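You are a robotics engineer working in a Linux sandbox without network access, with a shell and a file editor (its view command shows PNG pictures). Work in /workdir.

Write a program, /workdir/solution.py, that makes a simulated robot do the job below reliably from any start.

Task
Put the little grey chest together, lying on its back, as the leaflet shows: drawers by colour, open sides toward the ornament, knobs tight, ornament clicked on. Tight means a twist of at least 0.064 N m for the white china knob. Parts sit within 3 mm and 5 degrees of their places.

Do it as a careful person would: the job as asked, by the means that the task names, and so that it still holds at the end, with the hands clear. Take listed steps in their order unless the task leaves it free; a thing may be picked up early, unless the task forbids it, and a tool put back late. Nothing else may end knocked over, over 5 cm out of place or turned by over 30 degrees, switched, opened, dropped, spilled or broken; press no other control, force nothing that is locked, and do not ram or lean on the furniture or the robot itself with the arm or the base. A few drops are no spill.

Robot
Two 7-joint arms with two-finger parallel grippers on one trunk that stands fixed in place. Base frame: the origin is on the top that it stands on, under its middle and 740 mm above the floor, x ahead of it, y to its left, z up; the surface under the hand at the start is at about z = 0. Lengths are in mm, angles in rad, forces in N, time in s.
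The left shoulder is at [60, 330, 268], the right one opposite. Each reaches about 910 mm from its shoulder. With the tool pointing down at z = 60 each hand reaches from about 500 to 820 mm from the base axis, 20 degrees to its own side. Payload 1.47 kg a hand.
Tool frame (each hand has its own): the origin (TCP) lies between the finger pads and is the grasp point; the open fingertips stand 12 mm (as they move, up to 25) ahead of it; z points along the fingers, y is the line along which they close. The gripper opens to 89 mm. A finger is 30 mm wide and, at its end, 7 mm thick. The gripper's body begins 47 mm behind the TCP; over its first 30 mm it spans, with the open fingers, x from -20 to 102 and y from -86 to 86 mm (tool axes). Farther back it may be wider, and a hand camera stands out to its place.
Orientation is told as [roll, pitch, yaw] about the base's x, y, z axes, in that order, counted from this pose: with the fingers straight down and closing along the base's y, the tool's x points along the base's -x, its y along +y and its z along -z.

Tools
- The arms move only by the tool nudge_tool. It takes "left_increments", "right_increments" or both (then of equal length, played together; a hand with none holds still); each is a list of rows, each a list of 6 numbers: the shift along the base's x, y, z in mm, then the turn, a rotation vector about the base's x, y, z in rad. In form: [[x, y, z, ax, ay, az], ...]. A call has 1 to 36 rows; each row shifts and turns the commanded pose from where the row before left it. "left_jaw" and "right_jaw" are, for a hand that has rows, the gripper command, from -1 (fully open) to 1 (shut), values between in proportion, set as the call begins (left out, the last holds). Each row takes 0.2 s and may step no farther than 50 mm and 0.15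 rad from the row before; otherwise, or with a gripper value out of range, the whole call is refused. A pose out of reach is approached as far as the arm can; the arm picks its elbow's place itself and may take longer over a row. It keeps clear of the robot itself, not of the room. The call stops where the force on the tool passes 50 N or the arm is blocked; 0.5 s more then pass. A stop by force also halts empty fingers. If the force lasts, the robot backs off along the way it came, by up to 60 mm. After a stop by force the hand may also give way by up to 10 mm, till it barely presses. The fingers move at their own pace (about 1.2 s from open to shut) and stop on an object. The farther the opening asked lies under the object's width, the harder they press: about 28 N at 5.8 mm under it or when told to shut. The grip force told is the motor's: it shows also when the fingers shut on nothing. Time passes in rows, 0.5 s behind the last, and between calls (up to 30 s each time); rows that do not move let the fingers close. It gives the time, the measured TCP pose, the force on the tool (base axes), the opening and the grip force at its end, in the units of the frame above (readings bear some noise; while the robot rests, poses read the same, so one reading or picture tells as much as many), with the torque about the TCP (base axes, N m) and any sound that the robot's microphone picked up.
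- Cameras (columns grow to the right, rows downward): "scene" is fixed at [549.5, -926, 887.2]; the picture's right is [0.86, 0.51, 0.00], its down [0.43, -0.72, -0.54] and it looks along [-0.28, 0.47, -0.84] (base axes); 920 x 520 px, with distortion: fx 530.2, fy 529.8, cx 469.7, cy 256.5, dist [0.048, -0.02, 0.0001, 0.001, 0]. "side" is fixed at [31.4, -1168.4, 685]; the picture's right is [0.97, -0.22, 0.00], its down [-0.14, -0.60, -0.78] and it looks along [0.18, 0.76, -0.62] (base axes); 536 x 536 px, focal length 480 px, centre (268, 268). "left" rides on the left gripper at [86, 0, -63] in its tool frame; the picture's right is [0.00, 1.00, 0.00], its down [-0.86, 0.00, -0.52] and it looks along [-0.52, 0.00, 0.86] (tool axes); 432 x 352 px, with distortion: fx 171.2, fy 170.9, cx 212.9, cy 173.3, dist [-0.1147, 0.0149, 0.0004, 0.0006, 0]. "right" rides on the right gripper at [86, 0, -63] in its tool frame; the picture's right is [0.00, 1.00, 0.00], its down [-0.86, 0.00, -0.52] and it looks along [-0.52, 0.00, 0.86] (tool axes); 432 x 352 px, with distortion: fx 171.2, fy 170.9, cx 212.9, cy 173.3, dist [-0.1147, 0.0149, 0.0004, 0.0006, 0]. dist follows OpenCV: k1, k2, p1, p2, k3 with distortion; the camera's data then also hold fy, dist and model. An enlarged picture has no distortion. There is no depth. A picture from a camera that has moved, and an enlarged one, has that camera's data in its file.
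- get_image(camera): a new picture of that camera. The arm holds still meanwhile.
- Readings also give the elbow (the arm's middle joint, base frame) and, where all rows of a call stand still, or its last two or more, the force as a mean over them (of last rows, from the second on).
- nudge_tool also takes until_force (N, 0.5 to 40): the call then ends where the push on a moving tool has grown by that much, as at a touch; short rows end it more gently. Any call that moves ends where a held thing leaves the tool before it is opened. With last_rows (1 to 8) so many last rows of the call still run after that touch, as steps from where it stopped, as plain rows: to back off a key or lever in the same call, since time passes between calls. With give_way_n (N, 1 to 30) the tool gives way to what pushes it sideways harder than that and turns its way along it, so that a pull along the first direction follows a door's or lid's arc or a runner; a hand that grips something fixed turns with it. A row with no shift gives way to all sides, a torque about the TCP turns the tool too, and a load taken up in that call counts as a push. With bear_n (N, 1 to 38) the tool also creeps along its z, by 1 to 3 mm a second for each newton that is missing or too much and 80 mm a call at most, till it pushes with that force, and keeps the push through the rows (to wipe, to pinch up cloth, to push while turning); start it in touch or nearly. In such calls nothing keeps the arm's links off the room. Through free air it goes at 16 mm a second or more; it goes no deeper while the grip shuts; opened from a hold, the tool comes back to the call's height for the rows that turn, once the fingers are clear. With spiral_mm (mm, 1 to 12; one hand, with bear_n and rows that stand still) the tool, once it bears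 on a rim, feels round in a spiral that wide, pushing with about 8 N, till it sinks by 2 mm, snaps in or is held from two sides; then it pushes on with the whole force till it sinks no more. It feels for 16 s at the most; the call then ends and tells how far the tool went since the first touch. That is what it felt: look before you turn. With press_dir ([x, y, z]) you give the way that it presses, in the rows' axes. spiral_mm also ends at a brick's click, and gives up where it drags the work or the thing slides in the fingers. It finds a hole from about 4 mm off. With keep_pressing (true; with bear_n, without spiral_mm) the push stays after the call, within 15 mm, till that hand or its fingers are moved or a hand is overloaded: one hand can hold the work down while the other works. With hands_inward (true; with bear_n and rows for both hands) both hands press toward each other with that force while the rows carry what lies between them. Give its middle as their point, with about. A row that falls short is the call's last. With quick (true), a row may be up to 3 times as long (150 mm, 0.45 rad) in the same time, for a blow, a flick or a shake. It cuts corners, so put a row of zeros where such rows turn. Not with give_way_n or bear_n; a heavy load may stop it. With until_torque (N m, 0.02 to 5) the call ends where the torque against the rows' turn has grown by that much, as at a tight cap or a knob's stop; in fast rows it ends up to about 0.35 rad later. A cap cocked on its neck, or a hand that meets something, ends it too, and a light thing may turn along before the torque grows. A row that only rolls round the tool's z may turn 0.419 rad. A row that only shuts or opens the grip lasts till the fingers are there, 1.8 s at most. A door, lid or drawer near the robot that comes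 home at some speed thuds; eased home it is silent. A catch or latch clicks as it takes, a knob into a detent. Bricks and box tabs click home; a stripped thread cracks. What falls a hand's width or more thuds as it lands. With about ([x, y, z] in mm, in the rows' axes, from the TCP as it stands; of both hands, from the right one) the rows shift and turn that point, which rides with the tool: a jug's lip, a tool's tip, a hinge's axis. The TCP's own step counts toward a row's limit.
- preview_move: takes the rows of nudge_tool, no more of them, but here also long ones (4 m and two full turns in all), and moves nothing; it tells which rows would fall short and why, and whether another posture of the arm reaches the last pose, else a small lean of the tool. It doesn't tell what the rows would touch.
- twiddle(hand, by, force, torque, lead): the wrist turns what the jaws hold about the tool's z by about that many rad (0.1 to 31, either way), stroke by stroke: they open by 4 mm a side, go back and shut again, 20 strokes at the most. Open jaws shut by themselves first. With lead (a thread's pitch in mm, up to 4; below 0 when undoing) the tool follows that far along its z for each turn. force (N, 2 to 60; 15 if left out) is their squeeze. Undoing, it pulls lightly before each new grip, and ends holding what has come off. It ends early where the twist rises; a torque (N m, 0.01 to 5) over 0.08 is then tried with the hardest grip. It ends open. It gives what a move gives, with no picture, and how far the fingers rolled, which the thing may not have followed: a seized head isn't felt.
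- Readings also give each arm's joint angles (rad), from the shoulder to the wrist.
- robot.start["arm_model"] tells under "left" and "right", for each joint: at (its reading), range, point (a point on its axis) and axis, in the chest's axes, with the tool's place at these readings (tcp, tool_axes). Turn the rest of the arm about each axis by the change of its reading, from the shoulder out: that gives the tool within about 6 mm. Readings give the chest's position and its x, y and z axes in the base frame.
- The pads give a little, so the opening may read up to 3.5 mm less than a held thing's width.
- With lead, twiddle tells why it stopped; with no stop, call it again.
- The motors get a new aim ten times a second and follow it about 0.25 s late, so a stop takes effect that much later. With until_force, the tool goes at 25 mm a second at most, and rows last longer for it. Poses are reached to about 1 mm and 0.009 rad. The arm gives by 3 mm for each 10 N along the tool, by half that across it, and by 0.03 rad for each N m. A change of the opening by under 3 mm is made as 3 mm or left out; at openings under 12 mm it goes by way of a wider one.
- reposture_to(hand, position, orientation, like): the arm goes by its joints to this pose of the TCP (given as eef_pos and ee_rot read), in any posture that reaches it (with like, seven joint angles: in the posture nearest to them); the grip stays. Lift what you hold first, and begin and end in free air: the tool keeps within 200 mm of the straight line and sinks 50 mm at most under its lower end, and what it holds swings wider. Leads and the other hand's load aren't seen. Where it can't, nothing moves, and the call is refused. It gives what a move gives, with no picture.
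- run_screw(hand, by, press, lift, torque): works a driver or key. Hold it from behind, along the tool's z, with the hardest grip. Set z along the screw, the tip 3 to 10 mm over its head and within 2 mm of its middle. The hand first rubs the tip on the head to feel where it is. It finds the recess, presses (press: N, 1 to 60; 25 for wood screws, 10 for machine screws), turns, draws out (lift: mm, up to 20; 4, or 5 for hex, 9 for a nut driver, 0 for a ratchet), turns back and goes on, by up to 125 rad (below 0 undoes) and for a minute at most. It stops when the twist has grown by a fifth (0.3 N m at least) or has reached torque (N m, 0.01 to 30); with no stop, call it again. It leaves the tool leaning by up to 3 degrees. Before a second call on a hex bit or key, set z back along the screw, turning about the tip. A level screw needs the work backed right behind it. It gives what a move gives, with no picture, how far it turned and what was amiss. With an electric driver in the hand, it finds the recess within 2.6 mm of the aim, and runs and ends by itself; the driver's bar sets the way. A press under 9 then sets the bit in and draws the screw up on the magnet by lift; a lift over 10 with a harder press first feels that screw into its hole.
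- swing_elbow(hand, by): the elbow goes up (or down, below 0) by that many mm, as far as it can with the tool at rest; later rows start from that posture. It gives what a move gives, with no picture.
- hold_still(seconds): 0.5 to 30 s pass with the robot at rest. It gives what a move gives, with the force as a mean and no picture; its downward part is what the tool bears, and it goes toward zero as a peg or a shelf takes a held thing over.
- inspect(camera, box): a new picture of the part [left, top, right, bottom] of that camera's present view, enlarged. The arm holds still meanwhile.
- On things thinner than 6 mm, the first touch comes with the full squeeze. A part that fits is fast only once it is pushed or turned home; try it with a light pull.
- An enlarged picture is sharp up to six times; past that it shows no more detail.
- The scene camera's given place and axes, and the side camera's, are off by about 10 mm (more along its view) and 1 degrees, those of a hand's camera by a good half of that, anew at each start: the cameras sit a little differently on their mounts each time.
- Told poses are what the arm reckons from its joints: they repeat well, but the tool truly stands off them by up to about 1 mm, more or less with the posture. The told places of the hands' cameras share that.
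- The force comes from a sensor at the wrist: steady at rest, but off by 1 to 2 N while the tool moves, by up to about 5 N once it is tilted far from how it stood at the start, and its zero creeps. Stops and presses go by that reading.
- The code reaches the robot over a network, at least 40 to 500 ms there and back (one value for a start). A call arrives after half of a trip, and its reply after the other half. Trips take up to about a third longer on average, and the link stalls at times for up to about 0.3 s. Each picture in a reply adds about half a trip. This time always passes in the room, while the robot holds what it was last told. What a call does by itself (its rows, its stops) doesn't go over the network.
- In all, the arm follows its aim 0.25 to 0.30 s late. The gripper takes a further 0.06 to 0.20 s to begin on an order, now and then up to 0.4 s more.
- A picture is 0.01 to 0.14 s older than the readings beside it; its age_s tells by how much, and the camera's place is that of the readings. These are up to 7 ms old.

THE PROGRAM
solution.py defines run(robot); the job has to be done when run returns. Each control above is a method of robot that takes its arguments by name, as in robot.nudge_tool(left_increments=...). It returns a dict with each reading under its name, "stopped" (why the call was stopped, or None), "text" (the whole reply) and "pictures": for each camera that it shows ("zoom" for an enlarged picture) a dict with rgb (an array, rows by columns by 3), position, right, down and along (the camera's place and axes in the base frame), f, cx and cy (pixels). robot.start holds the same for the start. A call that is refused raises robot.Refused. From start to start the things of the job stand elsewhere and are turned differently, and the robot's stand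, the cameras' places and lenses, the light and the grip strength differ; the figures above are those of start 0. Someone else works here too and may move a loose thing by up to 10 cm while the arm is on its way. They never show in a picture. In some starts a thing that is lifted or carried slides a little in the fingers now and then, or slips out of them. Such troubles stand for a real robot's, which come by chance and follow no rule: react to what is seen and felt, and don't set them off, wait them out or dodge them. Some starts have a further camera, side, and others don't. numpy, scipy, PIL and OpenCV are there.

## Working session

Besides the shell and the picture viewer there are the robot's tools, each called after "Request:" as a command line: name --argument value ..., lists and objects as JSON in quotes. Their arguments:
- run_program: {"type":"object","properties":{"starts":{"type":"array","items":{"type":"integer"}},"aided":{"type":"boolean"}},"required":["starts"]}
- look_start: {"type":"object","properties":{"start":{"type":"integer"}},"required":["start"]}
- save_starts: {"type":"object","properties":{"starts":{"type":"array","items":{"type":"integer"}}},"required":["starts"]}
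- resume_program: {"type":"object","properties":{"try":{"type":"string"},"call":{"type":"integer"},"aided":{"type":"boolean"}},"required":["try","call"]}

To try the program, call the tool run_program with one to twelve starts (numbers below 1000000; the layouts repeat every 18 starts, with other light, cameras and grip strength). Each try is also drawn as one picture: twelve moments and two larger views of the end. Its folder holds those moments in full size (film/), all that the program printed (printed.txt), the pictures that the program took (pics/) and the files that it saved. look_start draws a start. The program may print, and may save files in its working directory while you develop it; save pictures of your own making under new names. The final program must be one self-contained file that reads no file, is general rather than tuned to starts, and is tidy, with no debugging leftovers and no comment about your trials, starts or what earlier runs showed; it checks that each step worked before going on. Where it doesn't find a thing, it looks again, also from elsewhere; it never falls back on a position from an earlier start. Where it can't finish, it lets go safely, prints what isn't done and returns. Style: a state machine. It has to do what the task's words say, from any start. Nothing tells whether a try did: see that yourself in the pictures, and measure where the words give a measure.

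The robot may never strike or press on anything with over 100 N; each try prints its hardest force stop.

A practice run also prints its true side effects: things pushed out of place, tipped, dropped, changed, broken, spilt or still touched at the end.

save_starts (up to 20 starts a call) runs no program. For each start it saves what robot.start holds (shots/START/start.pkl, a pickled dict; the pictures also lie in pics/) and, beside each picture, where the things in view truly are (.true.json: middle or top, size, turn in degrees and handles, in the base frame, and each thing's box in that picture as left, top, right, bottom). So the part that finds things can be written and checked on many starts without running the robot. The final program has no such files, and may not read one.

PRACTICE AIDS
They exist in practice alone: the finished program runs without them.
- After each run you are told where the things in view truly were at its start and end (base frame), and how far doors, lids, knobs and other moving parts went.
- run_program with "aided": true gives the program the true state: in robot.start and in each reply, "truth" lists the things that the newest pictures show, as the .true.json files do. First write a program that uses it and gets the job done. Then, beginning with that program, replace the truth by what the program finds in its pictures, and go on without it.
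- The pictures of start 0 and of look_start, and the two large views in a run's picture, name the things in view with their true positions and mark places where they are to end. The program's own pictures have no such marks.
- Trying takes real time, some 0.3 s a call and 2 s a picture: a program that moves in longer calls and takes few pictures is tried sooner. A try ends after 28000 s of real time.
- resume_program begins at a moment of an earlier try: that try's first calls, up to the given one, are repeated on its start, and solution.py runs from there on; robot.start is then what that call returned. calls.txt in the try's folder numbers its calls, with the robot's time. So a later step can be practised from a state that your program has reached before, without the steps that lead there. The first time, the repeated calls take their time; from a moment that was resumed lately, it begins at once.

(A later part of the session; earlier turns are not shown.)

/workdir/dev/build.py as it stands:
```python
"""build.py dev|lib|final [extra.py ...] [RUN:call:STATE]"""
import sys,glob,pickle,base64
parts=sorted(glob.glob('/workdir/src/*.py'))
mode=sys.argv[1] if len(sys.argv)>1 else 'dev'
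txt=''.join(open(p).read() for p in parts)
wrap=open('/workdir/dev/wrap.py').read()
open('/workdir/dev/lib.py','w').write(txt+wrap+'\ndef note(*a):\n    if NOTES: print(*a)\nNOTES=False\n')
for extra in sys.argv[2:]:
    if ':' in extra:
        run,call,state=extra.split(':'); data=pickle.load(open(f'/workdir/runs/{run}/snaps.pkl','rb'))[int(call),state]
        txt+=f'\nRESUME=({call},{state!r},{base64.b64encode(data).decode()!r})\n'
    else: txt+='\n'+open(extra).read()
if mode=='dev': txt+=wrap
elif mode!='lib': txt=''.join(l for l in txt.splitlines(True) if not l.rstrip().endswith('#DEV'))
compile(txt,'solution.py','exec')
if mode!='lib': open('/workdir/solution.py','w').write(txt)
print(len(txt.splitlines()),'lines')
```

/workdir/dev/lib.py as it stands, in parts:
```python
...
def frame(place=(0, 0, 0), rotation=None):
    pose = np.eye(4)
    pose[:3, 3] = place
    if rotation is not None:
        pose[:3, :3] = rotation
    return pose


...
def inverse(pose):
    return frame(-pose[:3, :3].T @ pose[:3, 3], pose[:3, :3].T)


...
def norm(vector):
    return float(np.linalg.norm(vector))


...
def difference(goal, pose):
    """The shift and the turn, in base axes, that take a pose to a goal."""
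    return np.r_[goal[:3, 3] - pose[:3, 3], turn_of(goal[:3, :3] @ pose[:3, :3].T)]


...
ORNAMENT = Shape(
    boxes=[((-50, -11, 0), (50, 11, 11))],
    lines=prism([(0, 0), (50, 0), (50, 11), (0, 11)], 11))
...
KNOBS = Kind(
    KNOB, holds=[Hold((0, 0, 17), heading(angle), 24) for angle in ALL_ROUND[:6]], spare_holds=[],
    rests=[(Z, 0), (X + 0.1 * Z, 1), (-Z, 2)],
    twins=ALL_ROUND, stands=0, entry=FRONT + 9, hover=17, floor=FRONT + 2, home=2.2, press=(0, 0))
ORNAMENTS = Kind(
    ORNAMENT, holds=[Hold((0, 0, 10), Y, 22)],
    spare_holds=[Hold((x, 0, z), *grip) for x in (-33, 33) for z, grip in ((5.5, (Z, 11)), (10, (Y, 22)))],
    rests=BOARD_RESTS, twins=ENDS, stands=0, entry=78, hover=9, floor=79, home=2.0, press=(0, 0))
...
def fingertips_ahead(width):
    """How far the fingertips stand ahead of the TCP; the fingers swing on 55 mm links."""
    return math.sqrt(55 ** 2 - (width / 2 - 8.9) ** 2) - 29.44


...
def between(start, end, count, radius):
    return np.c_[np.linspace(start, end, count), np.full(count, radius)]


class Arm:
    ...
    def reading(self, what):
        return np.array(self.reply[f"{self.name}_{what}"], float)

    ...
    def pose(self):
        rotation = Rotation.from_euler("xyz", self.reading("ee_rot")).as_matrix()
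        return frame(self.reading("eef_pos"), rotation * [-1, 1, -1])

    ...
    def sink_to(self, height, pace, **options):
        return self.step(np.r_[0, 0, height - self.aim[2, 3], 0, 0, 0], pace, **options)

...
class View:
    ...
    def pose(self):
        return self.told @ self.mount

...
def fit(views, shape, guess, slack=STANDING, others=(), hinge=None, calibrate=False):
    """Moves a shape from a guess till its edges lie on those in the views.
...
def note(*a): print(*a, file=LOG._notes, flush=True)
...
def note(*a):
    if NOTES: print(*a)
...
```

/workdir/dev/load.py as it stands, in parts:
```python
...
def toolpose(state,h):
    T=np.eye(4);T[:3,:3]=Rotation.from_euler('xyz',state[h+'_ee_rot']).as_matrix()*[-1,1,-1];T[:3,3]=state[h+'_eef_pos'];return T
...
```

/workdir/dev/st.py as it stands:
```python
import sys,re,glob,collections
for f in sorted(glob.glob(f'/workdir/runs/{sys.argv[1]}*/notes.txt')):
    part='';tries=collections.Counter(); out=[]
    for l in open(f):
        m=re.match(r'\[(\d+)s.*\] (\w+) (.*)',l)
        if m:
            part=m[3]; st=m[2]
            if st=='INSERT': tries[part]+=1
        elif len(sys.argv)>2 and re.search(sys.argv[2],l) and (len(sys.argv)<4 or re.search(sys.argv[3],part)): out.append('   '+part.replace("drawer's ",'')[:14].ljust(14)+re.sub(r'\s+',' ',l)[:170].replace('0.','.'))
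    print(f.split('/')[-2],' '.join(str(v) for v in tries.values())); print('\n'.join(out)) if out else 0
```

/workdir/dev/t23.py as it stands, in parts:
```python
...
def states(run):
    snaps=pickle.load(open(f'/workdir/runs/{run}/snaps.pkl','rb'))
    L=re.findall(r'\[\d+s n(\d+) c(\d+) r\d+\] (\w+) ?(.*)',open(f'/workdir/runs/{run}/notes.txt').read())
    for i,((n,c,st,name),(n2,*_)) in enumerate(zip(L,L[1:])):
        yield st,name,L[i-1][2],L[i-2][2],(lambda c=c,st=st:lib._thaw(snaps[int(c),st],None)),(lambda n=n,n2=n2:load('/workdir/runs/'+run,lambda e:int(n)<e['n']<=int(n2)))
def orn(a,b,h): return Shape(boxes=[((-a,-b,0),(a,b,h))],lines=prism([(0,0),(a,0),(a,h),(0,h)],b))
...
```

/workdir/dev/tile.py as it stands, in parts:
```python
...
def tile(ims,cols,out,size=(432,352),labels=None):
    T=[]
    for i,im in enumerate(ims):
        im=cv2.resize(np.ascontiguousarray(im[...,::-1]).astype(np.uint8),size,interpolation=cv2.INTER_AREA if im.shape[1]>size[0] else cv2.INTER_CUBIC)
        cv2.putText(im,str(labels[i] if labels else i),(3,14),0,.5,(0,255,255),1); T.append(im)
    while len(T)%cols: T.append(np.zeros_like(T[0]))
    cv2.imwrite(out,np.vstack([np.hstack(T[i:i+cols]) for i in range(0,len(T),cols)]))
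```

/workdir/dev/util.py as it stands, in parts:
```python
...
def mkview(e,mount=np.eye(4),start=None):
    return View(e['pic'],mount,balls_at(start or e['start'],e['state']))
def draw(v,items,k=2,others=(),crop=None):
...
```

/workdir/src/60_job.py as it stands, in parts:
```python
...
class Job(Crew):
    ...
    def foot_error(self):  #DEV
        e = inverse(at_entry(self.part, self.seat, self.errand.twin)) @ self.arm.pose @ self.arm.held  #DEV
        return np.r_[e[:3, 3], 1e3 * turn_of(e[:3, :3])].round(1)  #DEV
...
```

```bash
cd /workdir && cut -c1-220 runs/021_start39/notes.txt; sed -n 225,340p runs/020_start39/notes.txt | grep -v '^   chest\|^   errand\|^   seen\|^   grip' | cut -c1-200
```

```text
[1715s n0 c625 r0] NEXT teal drawer's knob
[1715s n0 c625 r0] PICK ornament
   errand left [ 0.8   0.55  0.46  1.3   0.    1.53 -2.25] 24 28 True [ 159. -237.    0.]
   seen 1.0 51 [0.583 0.045 0.    0.    0.    0.004]
   close 0.99 220 [ 0.503  0.247 -0.581  0.001  0.    -0.001]
   grip 22.1 [-0.46 -0.58 -0.3 ] [-0.5 -1.1  0.1]
[1760s n21 c646 r33] SET_ASIDE ornament
   held 0 [0.9  0.9  0.97 0.96 0.91] 70 [-0.006 -0.199  0.012  0.    -0.    -0.001] [-0.035 -0.201  0.123  0.    -0.    -0.001]
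   aside [-0.91 -0.55 -0.37] [-0.6 -0.6  0.7] [280. -10.   0.]
[1776s n29 c654 r49] PICK ornament
   errand left [ 1.   -0.22  0.    2.24  0.    1.12  0.21] 28 28 False [280. -10.   0.]
   seen 1.0 57 [ 0.198 -0.475  0.     0.     0.     0.002]
   close 0.98 238 [-0.615 -0.02   0.    -0.001  0.001 -0.   ]
   grip 22.1 [ 0.23 -0.08 -0.38] [-0.2 -0.6 -0.1]
[1803s n43 c668 r68] CARRY ornament
   chest 0.94 375 [ 1.582 -8.71   0.234  0.001  0.     0.03 ]
[1808s n47 c672 r75] AIM ornament
   held 0 [0.97 0.99 0.99 0.98 0.7 ] 58 [ 0.215  0.258 -0.019 -0.    -0.     0.001] [ 0.454  0.326 -0.693 -0.    -0.002  0.   ]
   held 0 [0.9  1.   1.   0.96 0.78] 157 [ 0.334  0.098 -0.101 -0.    -0.001  0.003] [ 0.555  0.238 -0.982 -0.    -0.006  0.001]
   chest 0.85 836 [-0.101 -0.099  0.414  0.004  0.001  0.002]
[1814s n51 c676 r83] INSERT ornament
   aimed [-0.2  0.1  2.2 -2.  -2.6 -5.7] [ 0.  -0.4  0.1] [ 0.07 -0.01  0.  ]
   first False [-0.1  0.5 -1.6 -2.  -2.6 -3.7] [-0.2  0.   0.1] [ 0.08 -0.03  0.  ]
[1821s n55 c680 r90] AIM ornament
   held 0 [0.89 0.98 0.98 0.96 0.74] 59 [ 0.285 -0.181 -0.071 -0.    -0.     0.001] [ 0.742 -0.067 -1.215 -0.    -0.002  0.   ]
   held 0 [0.9  0.98 0.98 0.97 0.75] 163 [ 0.432  0.262 -0.244 -0.    -0.001  0.003] [ 0.631  0.361 -0.91  -0.    -0.005  0.002]
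   chest 0.86 807 [ 0.052 -0.154  0.568  0.003  0.001 -0.   ]
[1823s n59 c684 r95] INSERT ornament
   aimed [ 0.3 -0.   2.6  7.   0.   5.1] [-0.3 -0.6  0. ] [ 0.09 -0.06  0.  ]
   first True [ 0.5 -0.3 -3.4  7.   0.   5.1] [-0.2 -0.6 -0.1] [ 0.1  -0.05 -0.01]
[1830s n62 c687 r101] CLICK ornament
   press 33 2.26 0.86 [-12.9   8.2  32.2] ['heard: snap']
[1840s n68 c693 r110] CHECK ornament
   press None 1.06 1.06 [-0.5 -0.5  0.5] []
[1846s n72 c697 r114] NEXT ornament
[1846s n72 c697 r114] FINISH 
   drawer 0.85 157 [ 0.059  0.225 -0.121 -0.    -0.     0.002]
[1010s n436 c434 r1111] INSERT yellow drawer's knob
   aimed [ 0.3 -0.4  2.9  0.3 -3.2 -1.3] [-0.4 -1.  -0.6] [ 0.16 -0.05  0.  ]
   first False [ 0.2 -0.7 -0.9  0.3 -3.2  0.7] [-0.4 -0.2  0. ] [ 0.04 -0.04 -0.01]
   spiral [ -5.8   7.4  -3.5 -15.5  -7.7  -0.1] None
[1032s n443 c441 r1143] TIGHTEN yellow drawer's knob
   twiddle [   -5.4    14.5    -9.3   -44.5    75.2 -1998.5] 2.007 2 None
   twiddle [   -1.2     4.2    -9.6     6.6     3.  -2583.1] 12.008 5 None
   twiddle [   -0.7     4.4   -11.6     6.7    -2.7 -2582.1] 12.008 5 None
   twiddle [   -0.4     3.3   -12.4    -5.9   -11.1 -1494.1] 11.222 6 the twist at the wrist rose to the torque asked for
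[1185s n450 c448 r1308] CHECK yellow drawer's knob
   press None -0.14 -0.14 [-0.5 -0.6  0.5] []
[1192s n454 c452 r1314] NEXT yellow drawer's knob
[1192s n454 c452 r1314] PICK pink drawer's knob
[1218s n468 c466 r1336] CARRY pink drawer's knob
[1222s n472 c470 r1341] AIM pink drawer's knob
   held firm 0.96 0.91 25 [-0.45  -0.267 -0.154 -0.     0.     0.   ] [-1.623 -0.266  1.199 -0.     0.003 -0.   ]
   held firm 0.92 0.91 94 [-0.027 -0.192 -0.207 -0.     0.     0.   ] [ 0.123 -0.174 -0.366 -0.     0.001  0.   ]
   drawer 0.9 166 [-0.021 -0.018 -0.102  0.    -0.     0.001]
[1227s n476 c474 r1349] INSERT pink drawer's knob
   aimed [ 0.3  0.2  2.8  0.1 -3.6 -4.7] [ 0.  -0.7  0. ] [ 0.1  -0.01  0.  ]
   first False [ 0.3 -0.1 -2.9  1.9  3.4  4.3] [-0.3 -0.3  0.3] [ 0.11 -0.06  0.  ]
[1234s n479 c477 r1356] TIGHTEN pink drawer's knob
   twiddle [    0.6    -0.4    -3.4    -3.5    -2.5 -2000.9] 2.007 2 None
   twiddle [   -0.      0.     -5.     -0.6    -2.6 -2578.9] 12.008 5 None
   twiddle [   -0.      0.2    -6.3     6.2    13.7 -2582.9] 12.008 5 None
   twiddle [    0.2     0.5    -8.1     7.9     0.4 -1442.9] 11.362 6 the twist at the wrist rose to the torque asked for
[1390s n486 c484 r1519] CHECK pink drawer's knob
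   press None -0.34 -0.34 [ 0.1 -0.9  0.6] []
[1397s n490 c488 r1524] NEXT pink drawer's knob
[1397s n490 c488 r1524] PICK purple drawer's knob
   find purple drawer's knob [(0.85, 0.67, 17, [0.0, 0.0, 1.0])]
[1435s n508 c506 r1555] CARRY purple drawer's knob
[1440s n512 c510 r1562] AIM purple drawer's knob
   held firm 0.87 0.87 25 [-0.145  0.82  -0.286 -0.     0.    -0.   ] [ 0.374  0.817 -0.869 -0.     0.005 -0.   ]
   held firm 0.97 0.98 101 [ 0.395  1.298 -0.082 -0.     0.     0.   ] [ 0.405  1.242  0.463 -0.     0.033  0.   ]
   drawer 0.83 157 [-0.106  0.272 -0.104 -0.     0.     0.005]
[1446s n516 c514 r1571] INSERT purple drawer's knob
   aimed [ 0.3  0.2  3.2 -0.2  0.2  3.4] [ 0.9 -0.2 -0.1] [0.08 0.12 0.02]
   first True [ 0.4  0.1 -3.7  2.5  0.9  1.4] [0.3 0.2 1.9] [0.03 0.05 0.01]
   down [ 0.6  0.3 -3.8  0.8  1.9  0.4] [ 0.6 -1.1  1.9] [0.06 0.06 0.01] True
[1456s n521 c519 r1582] TIGHTEN purple drawer's knob
   twiddle [    2.4     1.4    -4.      2.3     1.6 -1996.6] 2.007 2 None
   twiddle [    1.1     0.2    -6.     -7.8    -3.6 -2569.6] 12.008 5 None
   twiddle [    1.4     0.2    -7.5   -13.3    -3.6 -2577.6] 12.008 5 None
   twiddle [    1.4     0.2    -9.1    -3.9     7.4 -2472.6] 11.711 6 the twist at the wrist rose to the torque asked for
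[1608s n528 c526 r1762] CHECK purple drawer's knob
   press None -0.64 -0.64 [ 0.8 -0.1  0. ] []
[1616s n532 c530 r1768] NEXT purple drawer's knob
[1616s n532 c530 r1768] PICK blue drawer's knob
[1657s n552 c550 r1802] CARRY blue drawer's knob
[1662s n556 c554 r1809] AIM blue drawer's knob
   held firm 0.88 0.87 25 [-0.162  0.334 -0.054 -0.     0.     0.   ] [-1.299  0.25   1.248 -0.     0.001  0.   ]
   held LOOSE 0.9 0.92 94 [-0.165  0.33  -0.132 -0.    -0.     0.   ] [ 0.534  0.289 -0.317 -0.     0.042  0.   ]
   drawer 0.87 174 [-0.338 -0.107 -0.138  0.    -0.     0.012]
[1666s n560 c558 r1819] INSERT blue drawer's knob
   aimed [ 0.1  0.4  2.6  0.7 -5.5 -2.3] [-0.4 -0.2  0. ] [ 0.04 -0.07  0.  ]
   first False [ 0.5  0.1 -1.7  0.7 -5.5 -2.3] [-0.1 -0.2 -0.1] [ 0.03 -0.01 -0.01]
   spiral [  1.    2.1  -3.5 -13.9  -0.  -18.8] None
[1691s n564 c562 r1854] TIGHTEN blue drawer's knob
   twiddle [    3.6     7.     -8.4   -79.9   -40.5 -1998. ] 2.007 2 None
   twiddle [    2.7     3.1    -9.6    12.1    16.4 -2583.3] 12.008 5 None
   twiddle [    1.6     1.8    -9.8    19.2    -9.1 -2574.4] 12.008 5 None
   twiddle [    2.3     2.6   -11.1    21.3     3.  -2335.4] 11.554 6 the twist at the wrist rose to the torque asked for
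[1844s n571 c569 r2033] CHECK blue drawer's knob
   press None -0.44 -0.44 [-0.6 -0.4  0.9] []
[1852s n575 c573 r2040] NEXT blue drawer's knob
[1852s n575 c573 r2040] PICK teal drawer's knob
[1893s n594 c592 r2080] CARRY teal drawer's knob
[1900s n599 c597 r2089] AIM teal drawer's knob
   held LOOSE 0.9 0.93 24 [-0.584 -0.801 -0.022 -0.     0.    -0.   ] [-4.608 -0.689  2.195  0.    -0.1    0.   ]
   held LOOSE 0.81 0.98 119 [-4.507 -0.542  2.037  0.    -0.1    0.   ] [-1.223 -0.672  0.302  0.    -0.013  0.   ]
   drawer 0.77 112 [-0.072 -0.15  -0.111 -0.    -0.     0.003]
   held LOOSE 0.94 0.97 25 [-0.802 -0.927  0.307  0.    -0.013  0.   ] [-0.001 -0.889  0.635  0.     0.075  0.   ]
   held LOOSE 0.79 0.93 117 [-1.22  -0.949  0.558  0.     0.075 -0.   ] [-1.103 -0.935 -0.348  0.    -0.001 -0.   ]
   drawer 0.78 126 [ 0.021  0.289  0.019 -0.    -0.     0.005]
   held firm 0.91 0.95 27 [-0.855 -1.148 -0.333  0.    -0.001 -0.   ] [-1.155 -1.18  -0.016  0.    -0.004 -0.   ]
   held firm 0.94 0.96 111 [-0.807 -0.156 -0.301  0.    -0.001 -0.   ] [-1.012 -0.156 -0.352  0.    -0.02  -0.   ]
   drawer 0.74 120 [-0.057  0.331 -0.171 -0.    -0.     0.009]
[1911s n611 c609 r2107] INSERT teal drawer's knob
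   aimed [-0.   0.4  2.5  1.7 -1.8 -5.6] [ 1.2  0.2 -0.5] [-0.01  0.17  0.03]
   first False [-0.2 -0.1 -3.6 -0.3 -1.8 -4.6] [ 0.8 -1.   1.5] [-0.08  0.17  0.04]
[1920s n616 c614 r2116] TIGHTEN teal drawer's knob
   twiddle [   -0.5     0.3    -4.8    -3.4    -3.1 -2005.8] 2.007 2 None
   twiddle [   -0.2     0.8    -6.1    -8.7    19.7 -2559.7] 12.008 5 None
   twiddle [    0.2    -0.2    -8.6    14.7    -2.6 -2560.8] 12.008 5 None
   twiddle [   -1.1    -0.6    -9.8    -6.3     1.2 -1445.6] 11.257 6 the twist at the wrist rose to the torque asked for
[2072s n623 c621 r2311] CHECK teal drawer's knob
   press None -0.74 -0.74 [ 0.9 -0.4  0.4] []
[2080s n627 c625 r2317] NEXT teal drawer's knob
[2080s n627 c625 r2317] PICK ornament
```

View /workdir/runs/021_start39/film.png

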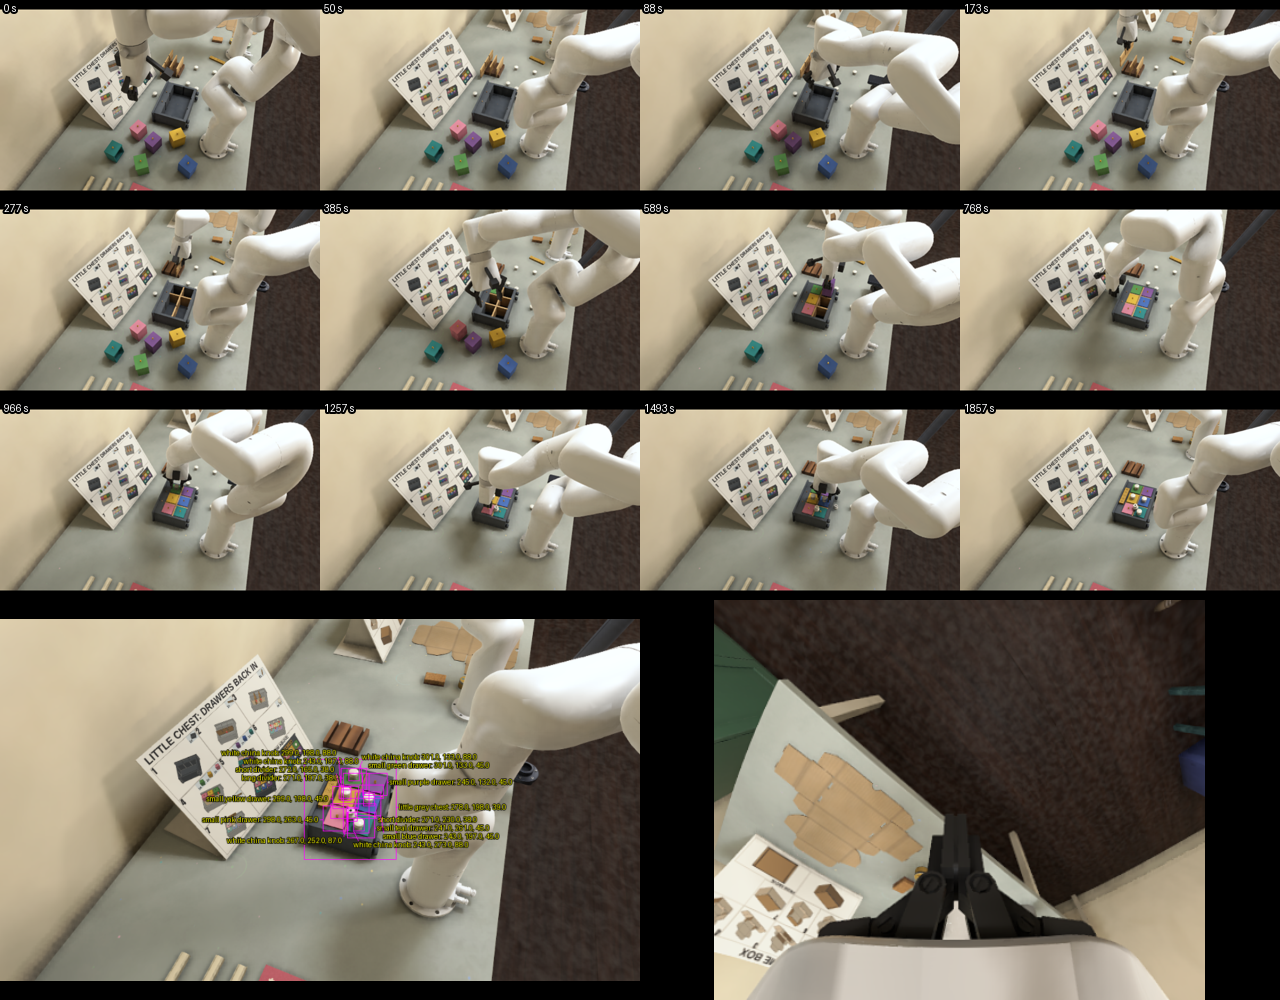

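```bash
cd /workdir && python dev/st.py 020 'first|spiral|down' 'knob' | cut -c1-110; python dev/st.py 020 'first|down' 'divider|drawer$|orn' | grep -v 'first True' | cut -c1-120 | grep -v 'down.*False'
```

```text
020_start37 3 1 1 2 1 1 1 1 1 1 1 1 1 1 1 56
   green knob     first False [ .1 -. -3.3 .6 1.1 .1] [-.2 .3 .2] [ . -.01 .01] 
   yellow knob    first False [-.3 .2 -1.9 2.6 .5 .2] [-.3 .4 .6] [.03 . .01] 
   yellow knob    spiral [ 1.6 -.1 -4.4 -3. 4.8 17.2] None 
   pink knob      first False [ .1 . -2.5 5.5 -.8 3.6] [ .3 -.5 .5] [.09 .01 . ] 
   purple knob    first True [ .4 -.3 -3.3 -1.2 2. 5.5] [-.4 .3 3.3] [-.14 .01 .02] 
   purple knob    down [ .5 . -3.3 -.2 .3 5.5] [-.5 .7 2.2] [-.12 -.02 .02] True 
   blue knob      first False [ .4 -.4 -1.7 -2.9 -1.8 -1.8] [ .1 -.1 -.6] [.15 .03 . ] 
   blue knob      spiral [ -2. 3.3 -3.5 -3.9 -1.8 -14.8] None 
   teal knob      first True [ . .5 -3.3 -3.1 -3.9 3.8] [-.6 .5 3.1] [-.12 -.03 .02] 
   teal knob      down [ .2 .6 -3.2 -3.1 -3.9 3.8] [-.5 1. 2. ] [-.11 -.04 .03] True 
020_start39 1 1 1 1 1 1 1 1 1 1 1 1 1 1 1 49
   green knob     first False [ .3 .2 -1.6 4.8 .8 -.3] [-.5 -.5 . ] [ .03 -.03 . ] 
   green knob     spiral [ 1.8 -1.6 -4.1 4.9 -9.2 .7] None 
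   yellow knob    first False [ .2 -.7 -.9 .3 -3.2 .7] [-.4 -.2 . ] [ .04 -.04 -.01] 
   yellow knob    spiral [ -5.8 7.4 -3.5 -15.5 -7.7 -.1] None 
   pink knob      first False [ .3 -.1 -2.9 1.9 3.4 4.3] [-.3 -.3 .3] [ .11 -.06 . ] 
   purple knob    first True [ .4 .1 -3.7 2.5 .9 1.4] [.3 .2 1.9] [.03 .05 .01] 
   purple knob    down [ .6 .3 -3.8 .8 1.9 .4] [ .6 -1.1 1.9] [.06 .06 .01] True 
   blue knob      first False [ .5 .1 -1.7 .7 -5.5 -2.3] [-.1 -.2 -.1] [ .03 -.01 -.01] 
   blue knob      spiral [ 1. 2.1 -3.5 -13.9 -. -18.8] None 
   teal knob      first False [-.2 -.1 -3.6 -.3 -1.8 -4.6] [ .8 -1. 1.5] [-.08 .17 .04] 
020_start40 2 6 1 1 1 1 1 2 1 1 1 1 1 1
   green knob     first False [ .2 .2 -2.5 -.9 -.6 -1.2] [ .5 .5 -.1] [-.09 .08 .01] 
   yellow knob    first False [-. -. -3. -1.4 -2.1 -5.3] [ .7 .6 -.5] [-.08 .08 . ] 
   pink knob      first False [ .1 .2 -3.3 .9 -.2 -3.7] [-.4 .4 -.4] [-.11 .07 . ] 
   purple knob    first False [ .2 -.6 -2.5 -3.9 2.2 2.1] [ .5 1.1 -.4] [-.17 .06 . ] 
   blue knob      first False [ .3 .3 -3.1 1.8 3.1 -.9] [ .5 1.1 -.6] [-.2 .07 -.01] 
020_start48 1 1 2 1 1 1 1 1 1 1 1 1 1 1 1 9
   green knob     first False [-.1 .4 -3.5 1.7 4.1 .6] [. 2.6 .3] [ .08 .01 -.01] 
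   yellow knob    first False [-.6 -.1 -2.9 -3.3 -.8 -6.8] [.3 .2 .3] [-.09 .02 .01] 
   pink knob      first False [-.1 .2 -2.9 -1. 1.8 -.4] [-.1 -.3 .5] [ .03 -.01 .01] 
   purple knob    first False [ .4 -.3 -3.5 2.2 2. 4.5] [-.8 -1.3 1.6] [-.16 -.03 -.01] 
   blue knob      first True [ .1 .1 -3. .5 -2.1 2. ] [-.1 -.6 1.9] [-.06 .02 .02] 
   blue knob      down [ .5 .3 -2.9 .5 -2.1 2. ] [ . -.1 .6] [-.02 . .02] True 
   teal knob      first False [-.4 -.3 -2.1 -2.2 3.9 4. ] [ 1.3 -1.1 .4] [ .09 .16 -.01] 
   teal knob      spiral [-1.4 -.5 -5. -.1 -7.6 19. ] None 
020_start37 3 1 1 2 1 1 1 1 1 1 1 1 1 1 1 56
   long divider   down [ .2 -.1 -6.5 -1.8 -.5 4. ] [-.2 -.1 -.3] [ . .01 -.02] True 
   long divider   down [ .3 -.3 -5. -1.6 -1. 1. ] [-.1 -.4 . ] [. .03 . ] True 
   green drawer   first False [ .7 -.1 -3.3 3.8 -3.9 -4.1] [-.2 . -.4] [ . -.02 .01] 
   ornament       first False [-.5 -.1 1.1 3.7 -1.3 .1] [-.6 .4 .5] [-.17 -.01 .03] 
   ornament       first False [ .3 . 1.2 -1.3 7.9 .2] [-.6 1.1 .9] [-.18 .02 .01] 
   ornament       first False [-.1 1. 1.9 2.8 .6 3.1] [-.4 1. .4] [-.19 -.02 .02] 
   ornament       first False [ .9 -.4 2.7 2. 2.6 1.2] [ .2 -.7 .5] [.1 .07 . ] 
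   ornament       first False [-.6 -.3 3.2 .2 -4.9 -.7] [-.2 -.2 1. ] [.12 .1 .01] 
   ornament       first False [-.1 .1 .2 5.2 3.1 -2.5] [ .6 -1.3 .7] [.04 .06 .01] 
   ornament       first False [ .1 .7 2. 5.8 -5. -5. ] [-.1 2.2 .7] [.21 .11 .01] 
   ornament       first False [ .4 -.3 3.3 -3.9 -.7 2.9] [-.1 -.4 .6] [.16 .11 .02] 
   ornament       first False [-. -.1 3.2 1.4 -2.1 -2.4] [-.3 -.5 .7] [.15 .11 .01] 
   ornament       first False [-.1 . 3.2 -1.4 .1 -2.5] [-.5 -.7 1.3] [.18 .13 .03] 
   ornament       first False [-.1 .8 .4 1.5 1.6 3.5] [ 1. -.8 .5] [ .13 .09 -.01] 
   ornament       first False [ .6 .1 2.8 -1.8 .1 1.9] [ .4 -.9 .7] [.12 .1 . ] 
   ornament       first False [-.8 -.5 3.3 4.4 -1.7 -.2] [ . -.9 .9] [.15 .08 .02] 
   ornament       first False [-.5 .1 2.8 -6.2 -7.4 -1.3] [.7 4.3 8. ] [ .55 .05 -.02] 
   ornament       first False [ .9 -.5 3.1 2.7 -3. 2.9] [ . -.5 .6] [.16 .09 .01] 
   ornament       first False [-. .1 3.5 -1. .5 -2.8] [ .3 -.6 -.1] [.12 .09 .01] 
   ornament       first False [ .1 -.5 3.6 -2.6 -6.6 . ] [-.1 -.6 .2] [.11 .05 .01] 
   ornament       first False [-.6 -. 1.9 -.1 1.7 -1.1] [-.6 .1 .4] [.15 .07 .03] 
   ornament       first False [ .8 .1 3.1 -.9 4.7 -2.1] [-.2 -.9 .8] [.13 .1 .03] 
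   ornament       first False [-.5 -. 2.5 .3 2. 1.5] [-.1 -.2 .3] [.12 .09 .01] 
   ornament       first False [ .2 .5 -.4 -.9 -.5 3.5] [ .7 -.7 .3] [ .1 .03 -.01] 
   ornament       first False [ .4 -.8 2. -1.2 .6 3.3] [ .5 -.5 -.3] [ .09 .08 -.01] 
   ornament       first False [ .3 .4 3.5 -2.9 -2.9 -1. ] [ .4 -.8 .5] [.1 .07 .01] 
   ornament       first False [.6 .2 2.8 1.3 1. .4] [ .5 -.5 -.4] [.11 .09 . ] 
   ornament       first False [ .2 -1. 1.3 -3.2 -.9 -2.8] [ .3 -.8 -.1] [ .09 .09 -.01] 
   ornament       first False [-1.4 -.1 .4 4.1 -.3 -1.5] [ .5 -.6 -.4] [.1 .08 .01] 
   ornament       first False [ .6 -.1 -.8 1.9 1.7 -4.1] [ .5 -.9 -.3] [.07 .08 .02] 
   ornament       first False [-.4 -.7 .4 -5.2 -1.8 4.9] [ .3 -.6 .2] [ .08 .08 -.01] 
   ornament       first False [ .1 -. .4 3. 4.7 -1.6] [ .7 -1. .5] [.06 .06 .01] 
   ornament       first False [ .5 -.6 3.8 -1.5 -1.8 4. ] [-.1 -.3 .6] [.13 .12 .02] 
   ornament       first False [ .3 -.1 2.9 -1.2 -1.4 -.5] [ .6 -.3 -.2] [ .08 .09 -.01] 
   ornament       first False [-.1 -.2 2.8 .4 -5.6 6.2] [ .1 -.4 .2] [.12 .08 . ] 
   ornament       first False [-.4 -. 3. 1.2 -2.7 -2.9] [.9 .3 .9] [ .16 .12 -.01] 
   ornament       first False [-.8 -.2 .2 -.2 -6.8 -1.2] [ .6 -.1 . ] [.08 .16 . ] 
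   ornament       first False [ .1 .7 -.1 -.4 7.7 -3.8] [ .7 -.8 -.2] [ .14 .11 -.02] 
   ornament       first False [-.6 .6 .3 -1.3 -.9 4. ] [ 1.7 -.5 .4] [ .12 .09 -.04] 
   ornament       first False [ .5 -.9 3. -1.7 -4.3 1.2] [ .4 -.6 .9] [.15 .15 . ] 
   ornament       first False [ . -.4 2.7 -4.3 3. 3.4] [ .5 -.4 -.2] [ .1 .16 -.01] 
   ornament       first False [-.6 .3 3.4 .1 -6.5 2.6] [ .7 -.5 .4] [ .14 .11 -.02] 
   ornament       first False [ 1. .1 3.1 -.1 -1.8 -3.8] [ .3 -.4 .6] [.13 .11 . ] 
020_start39 1 1 1 1 1 1 1 1 1 1 1 1 1 1 1 49
   ornament       first False [-.1 -.1 1.4 -2. -1.9 4.2] [-.7 -.7 . ] [ .06 -.09 -.01] 
   ornament       first False [ .2 -.2 .9 -4. 6. -3.9] [-.6 -.7 -.3] [ .04 -.1 -.02] 
   ornament       first False [-.3 -.4 3.8 7.6 -2. 1.8] [-4. -1.7 2.7] [ .14 -.01 .1 ] 
   ornament       first False [ .3 -.1 1.2 1.4 2.2 -.6] [-.6 -.6 -.2] [ .04 -.1 . ] 
   ornament       first False [-.7 -.5 .6 4.2 -.4 -2.5] [-1.1 -.5 -.5] [ .09 -.09 -.02] 
   ornament       first False [ .2 .2 .6 3. .8 -3.2] [-.2 -.8 -.2] [ .08 -.05 -.01] 
   ornament       first False [ .3 -.7 1.4 6.9 -2.9 -.3] [-.7 -.6 -.2] [ .07 -.09 -.01] 
   ornament       first False [-.4 -.4 .8 2. 1.6 -4.3] [-.8 -.7 -.4] [ .09 -.07 -.02] 
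   ornament       first False [-.5 .7 .6 -2.3 -4.5 -1.1] [-.4 -2.2 -1.1] [ .1 -.12 -.01] 
   ornament       first False [-.7 -.2 .7 4. -3.4 2.5] [-.5 -1. -.3] [ .16 -.09 -.01] 
   ornament       first False [ .5 -.4 1.3 . 5.2 .8] [-.5 -1.4 . ] [ .12 -.08 . ] 
   ornament       first False [-.4 -.2 .6 2.6 1.5 3.8] [-.9 -.9 -.5] [ .13 -.1 -.02] 
   ornament       first False [ .6 .5 1.9 4.7 1.5 -8.4] [-.6 -1.5 .2] [ .11 -.09 -.02] 
   ornament       first False [ .2 -1. 1.3 -4.9 4.1 1. ] [-.6 -.9 .1] [ .06 -.11 . ] 
   ornament       first False [-.2 .1 .1 -3. -4. -3.4] [-.3 -1.4 -.8] [ .12 -.06 . ] 
   ornament       first False [-.5 -.2 1.6 5.8 2.4 1.3] [-.6 -1.8 . ] [ .1 -.04 -.01] 
   ornament       first False [ .3 -1.1 2. -4.2 -1.1 .9] [-.5 -1.1 -.2] [ .1 -.09 . ] 
   ornament       first False [1.2 . 2.2 1.4 2. 5.3] [-.6 -.9 .4] [ .1 -.08 -.01] 
   ornament       first False [-.7 -.5 1. -6.7 .7 -5.9] [-.7 -1. -.4] [ .15 -.06 -.02] 
   ornament       first False [ .3 -.4 .4 1.5 7.2 -.3] [-.1 -1.1 -.4] [ .14 -.01 . ] 
   ornament       first False [-.7 -.3 1.2 -.8 .9 -.2] [-.1 -1.7 .1] [ .1 -.02 . ] 
   ornament       first False [-.3 -.1 1. .9 -2.1 .8] [-.2 -1.3 -.3] [ .15 -.05 . ] 
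   ornament       first False [ .2 -.7 1.2 1.6 3.1 -2.2] [-.1 -1.4 -.3] [ .13 -.02 . ] 
   ornament       first False [ .6 -.4 1.9 -3. 2.6 .5] [ .2 -1.4 -.7] [.11 . . ] 
   ornament       first False [ . -1.2 2. -2.1 -.3 2.5] [-.2 -.9 -.5] [ .15 .03 -.01] 
   ornament       first False [ .9 .4 1.4 -1. 1.8 -.8] [ . -1.3 . ] [.08 . . ] 
   ornament       first False [ .7 -.9 1.1 1. 2.1 6.9] [-.3 -.7 -.4] [ .12 -.04 -.01] 
   ornament       first False [-.1 -.8 1.3 4.9 1.2 -.5] [-.5 -.7 -.6] [ .08 -.04 -.02] 
   ornament       first False [-.5 .6 .9 -4.1 -2.9 -1.8] [ .1 -1. .1] [ .06 -.03 . ] 
   ornament       first False [-.7 -.2 .5 5.6 1.8 -2.4] [-.3 -.7 -.6] [ .1 -.08 . ] 
   ornament       first False [ .8 -.2 1.7 -3.4 1.6 -2.5] [-.1 -.7 -.2] [ .04 -.03 .01] 
   ornament       first False [.1 .7 1.5 2.3 4.3 4.2] [ . -.7 .1] [ .04 -.02 . ] 
020_start40 2 6 1 1 1 1 1 2 1 1 1 1 1 1
   long divider   down [-.3 -.2 -5.1 -1.1 1.3 2.3] [-.1 .1 -.4] [-.01 .03 -.02] True 
   right short di down [ -1.2 -.2 -33.3 2. 5.9 2.8] [1.5 .4 .1] [ . -.07 -.03] True 
   right short di first False [-.2 -.6 -2.8 -3.2 -5.9 .1] [. .4 .5] [-.07 -.01 .01] 
   right short di down [ .5 -.8 -5.7 .8 2.4 -1.3] [ . -.3 -.1] [-.03 .08 -.02] True 
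   right short di first False [-1. .7 -2.8 -1.2 4.7 1.6] [.5 . .4] [ .02 -.02 .01] 
   right short di first False [-.5 -.5 -3.7 -1.1 -1.6 -4.7] [-.3 .4 . ] [-.05 .02 . ] 
   blue drawer    first False [-.3 -.4 -3.7 -2. 4.9 2.3] [ .7 .8 -.6] [-.13 -.09 .03] 
020_start48 1 1 2 1 1 1 1 1 1 1 1 1 1 1 1 9
   left short div first False [ 1. -.6 -2.8 .7 -1.1 2.9] [-.4 .6 .7] [-.02 -.01 -.01] 
   ornament       first False [ .8 -.6 1. -2. -4.1 .3] [ .7 -.7 .8] [ .12 .06 -.02] 
   ornament       first False [-.2 -.1 2.7 5. 4. 2.6] [ .8 -.5 .9] [ .09 .07 -.02] 
   ornament       first False [ .7 -.3 2.3 -2.9 -1.2 2.1] [ .5 -.7 .9] [ .13 .07 -.01] 
   ornament       first False [ .6 1.3 1.7 2.1 -1.9 -2.8] [ .5 -.6 1. ] [ .12 .06 -.01] 
   ornament       first False [-1.1 -.4 2.6 2.1 -3.6 -1.5] [ .5 -1.1 1.1] [ .17 .07 -.02] 
   ornament       first False [ .9 .3 1.5 -6.9 5.9 7.4] [ .4 -.8 .3] [ .09 .06 -.02] 
   ornament       first False [-.2 -.9 1.6 2.2 -4.4 -1.8] [ .1 -.8 1.1] [ .08 .03 -.01] 
```

```bash
cd /workdir && python - <<'EOF'
from dev.ed import *
between('60_job.py','        entered = arm.sink_to(top - min(way, 4)','            arm.sink_to(top + kind.hover, 5)','''        arm.sink_to(top - min(way, 4), 0.6, until_force=3)
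        caught = norm((arm.reading("ft_torque") - free_torque)[:2]) > 0.18 or top - arm.pose[2, 3] < 2.2
        note("   first", not caught, self.foot_error(), arm.reading("force"), arm.reading("ft_torque") - free_torque, bool(arm.reply["stopped"]))  #DEV
        if not caught or kind in (KNOBS, ORNAMENTS):
            arm.sink_to(top - way, 2 if kind.home > 4 else 1, until_force=6)
            note("   down", self.foot_error(), arm.reading("force"), arm.reading("ft_torque") - free_torque, bool(arm.reply["stopped"]))  #DEV
        if top - arm.pose[2, 3] < kind.home:
''')
EOF
python dev/build.py lib; cat > dev/t32.py <<'EOF'
from t23 import *
G=[]
for run in ['021_start39','020_start48','020_start37','020_start39']:
    k=0
    for st,name,p1,p2,J,es in states(run):
        if name=='ornament' and st=='AIM' and p1=='CARRY' and p2=='PICK' and k<2:
            k+=1; J=J(); es=es(); arm=J['arm']; e=[e for e in es if e['kind']=='zoom'][0]
            T=toolpose(e['state'],arm.name); G.append((run[-2:],[mkview(e,arm.mount)],T,arm.held))
for dims in ((50,11,11),(50,11,11.5),(50,11,12),(50,10.75,12),(49.5,11,12),(50,11,12.5)):
    S=orn(*dims); print(dims)
    for r,V,T,held in G:
        hinge=T@frame(Z*(fingertips_ahead(22)-6))
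        f=fit(V,S,T@held,np.array([2.1,2.1,.3,.001,.002,.004]),hinge=hinge); g=fit(V,S,T@held,np.array([2.1,2.1,6,.001,.004,.004]),hinge=hinge)
        print('  ',r,round(f.support,2),difference(inverse(T)@f.pose,held)[:3],round(g.support,2),difference(inverse(T)@g.pose,held)[:3])
r,V,T,held=G[0]
tile([draw(V[0],[],1),draw(V[0],[(ORNAMENT,T@held)],1)],2,'../v/a.png',(864,704))
EOF
cd dev; python t32.py
```

```text
1791 lines
(50, 11, 11)
   39 0.88 [ 0.29  0.09 -0.07] 1.0 [ 0.54  0.24 -1.01]
   48 0.99 [ 0.18  0.33 -0.28] 0.99 [ 0.33  0.34 -0.49]
   48 0.83 [0.68 0.37 0.33] 0.98 [-0.13  0.35  2.11]
   37 1.0 [-0.01  1.86 -0.31] 1.0 [ 0.1   1.86 -0.51]
   37 0.84 [-0.26  0.63  0.27] 1.0 [-0.35  0.62  0.49]
   39 0.87 [-0.38  0.51 -0.17] 0.99 [-0.02  0.68 -1.29]
   39 0.87 [-0.54  0.4  -0.15] 0.99 [-0.33  0.5  -0.84]
(50, 11, 11.5)
   39 0.81 [ 0.18  0.2  -0.24] 1.0 [ 0.26  0.22 -0.43]
   48 0.98 [ 0.37  0.35 -0.01] 0.98 [ 0.38  0.35 -0.03]
   48 0.61 [0.68 0.26 0.16] 0.96 [-0.05  0.36  2.56]
   37 1.0 [ 0.07  1.86 -0.02] 1.0 [0.06 1.87 0.02]
   37 0.96 [-0.37  0.64  0.44] 0.96 [-0.54  0.62  0.98]
   39 0.81 [-0.47  0.62 -0.38] 0.99 [-0.29  0.67 -0.7 ]
   39 0.82 [-0.65  0.47 -0.21] 0.99 [-0.28  0.5  -0.38]
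(50, 11, 12)
   39 0.83 [0.07 0.23 0.04] 0.8 [0.02 0.22 0.15]
   48 0.81 [0.61 0.37 0.24] 0.81 [0.5  0.36 0.39]
   48 0.64 [ 0.64  0.85 -0.03] 0.81 [0.07 0.36 2.98]
   37 0.83 [0.38 1.87 0.17] 0.83 [0.24 1.87 0.36]
   37 0.96 [-0.38  0.67  0.62] 0.96 [-0.69  0.62  1.46]
   39 0.79 [-0.57  0.65 -0.09] 0.79 [-0.55  0.66 -0.13]
   39 0.79 [-0.76  0.49  0.16] 0.82 [-0.13  0.52  0.02]
(50, 10.75, 12)
   39 0.85 [ 0.21  0.13 -0.17] 0.92 [ 1.53  0.28 -1.1 ]
   48 0.78 [0.72 0.26 0.1 ] 0.82 [ 0.98  0.35 -0.17]
   48 0.84 [0.51 0.48 0.18] 0.88 [ 2.16  1.19 -3.18]
   37 0.79 [0.46 1.85 0.06] 0.82 [0.5  1.84 0.02]
   37 0.97 [-0.07  0.69 -0.11] 0.97 [-0.05  0.7  -0.33]
   39 0.77 [-0.52  0.43 -0.15] 0.86 [ 0.94  0.7  -1.31]
   39 0.85 [ 0.2   0.42 -0.34] 0.9 [ 0.61  0.52 -0.88]
(49.5, 11, 12)
   39 0.83 [ 0.5   0.24 -0.05] 0.8 [ 0.68  0.29 -0.42]
   48 0.88 [0.5  0.39 0.08] 0.81 [ 1.14  0.43 -0.13]
   48 0.65 [ 1.12  0.85 -0.01] 0.85 [-0.04  0.37  2.72]
   37 0.81 [ 0.34  1.88 -0.03] 0.82 [ 0.33  1.88 -0.01]
   37 0.96 [0.12 0.67 0.63] 0.96 [-0.19  0.62  1.46]
   39 0.71 [-0.07  0.65 -0.13] 0.79 [ 0.11  0.72 -0.67]
   39 0.89 [-0.29  0.53 -0.18] 0.78 [-0.19  0.55 -0.25]
(50, 11, 12.5)
   39 1.0 [-0.1   0.25  0.38] 1.0 [-0.28  0.21  0.7 ]
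   48 0.81 [0.82 0.41 0.44] 0.81 [0.56 0.36 0.85]
   48 0.68 [ 0.79  0.07 -0.09] 0.98 [-0.95  0.34  3.79]
   37 0.84 [0.56 1.88 0.4 ] 0.83 [0.28 1.86 0.83]
   37 0.98 [-0.34  0.62  0.45] 0.98 [-0.82  0.62  1.91]
   39 0.99 [-0.79  0.67  0.27] 0.99 [-0.86  0.65  0.42]
   39 0.9 [0.19 0.56 0.16] 0.99 [-1.16  0.46  0.86]
```

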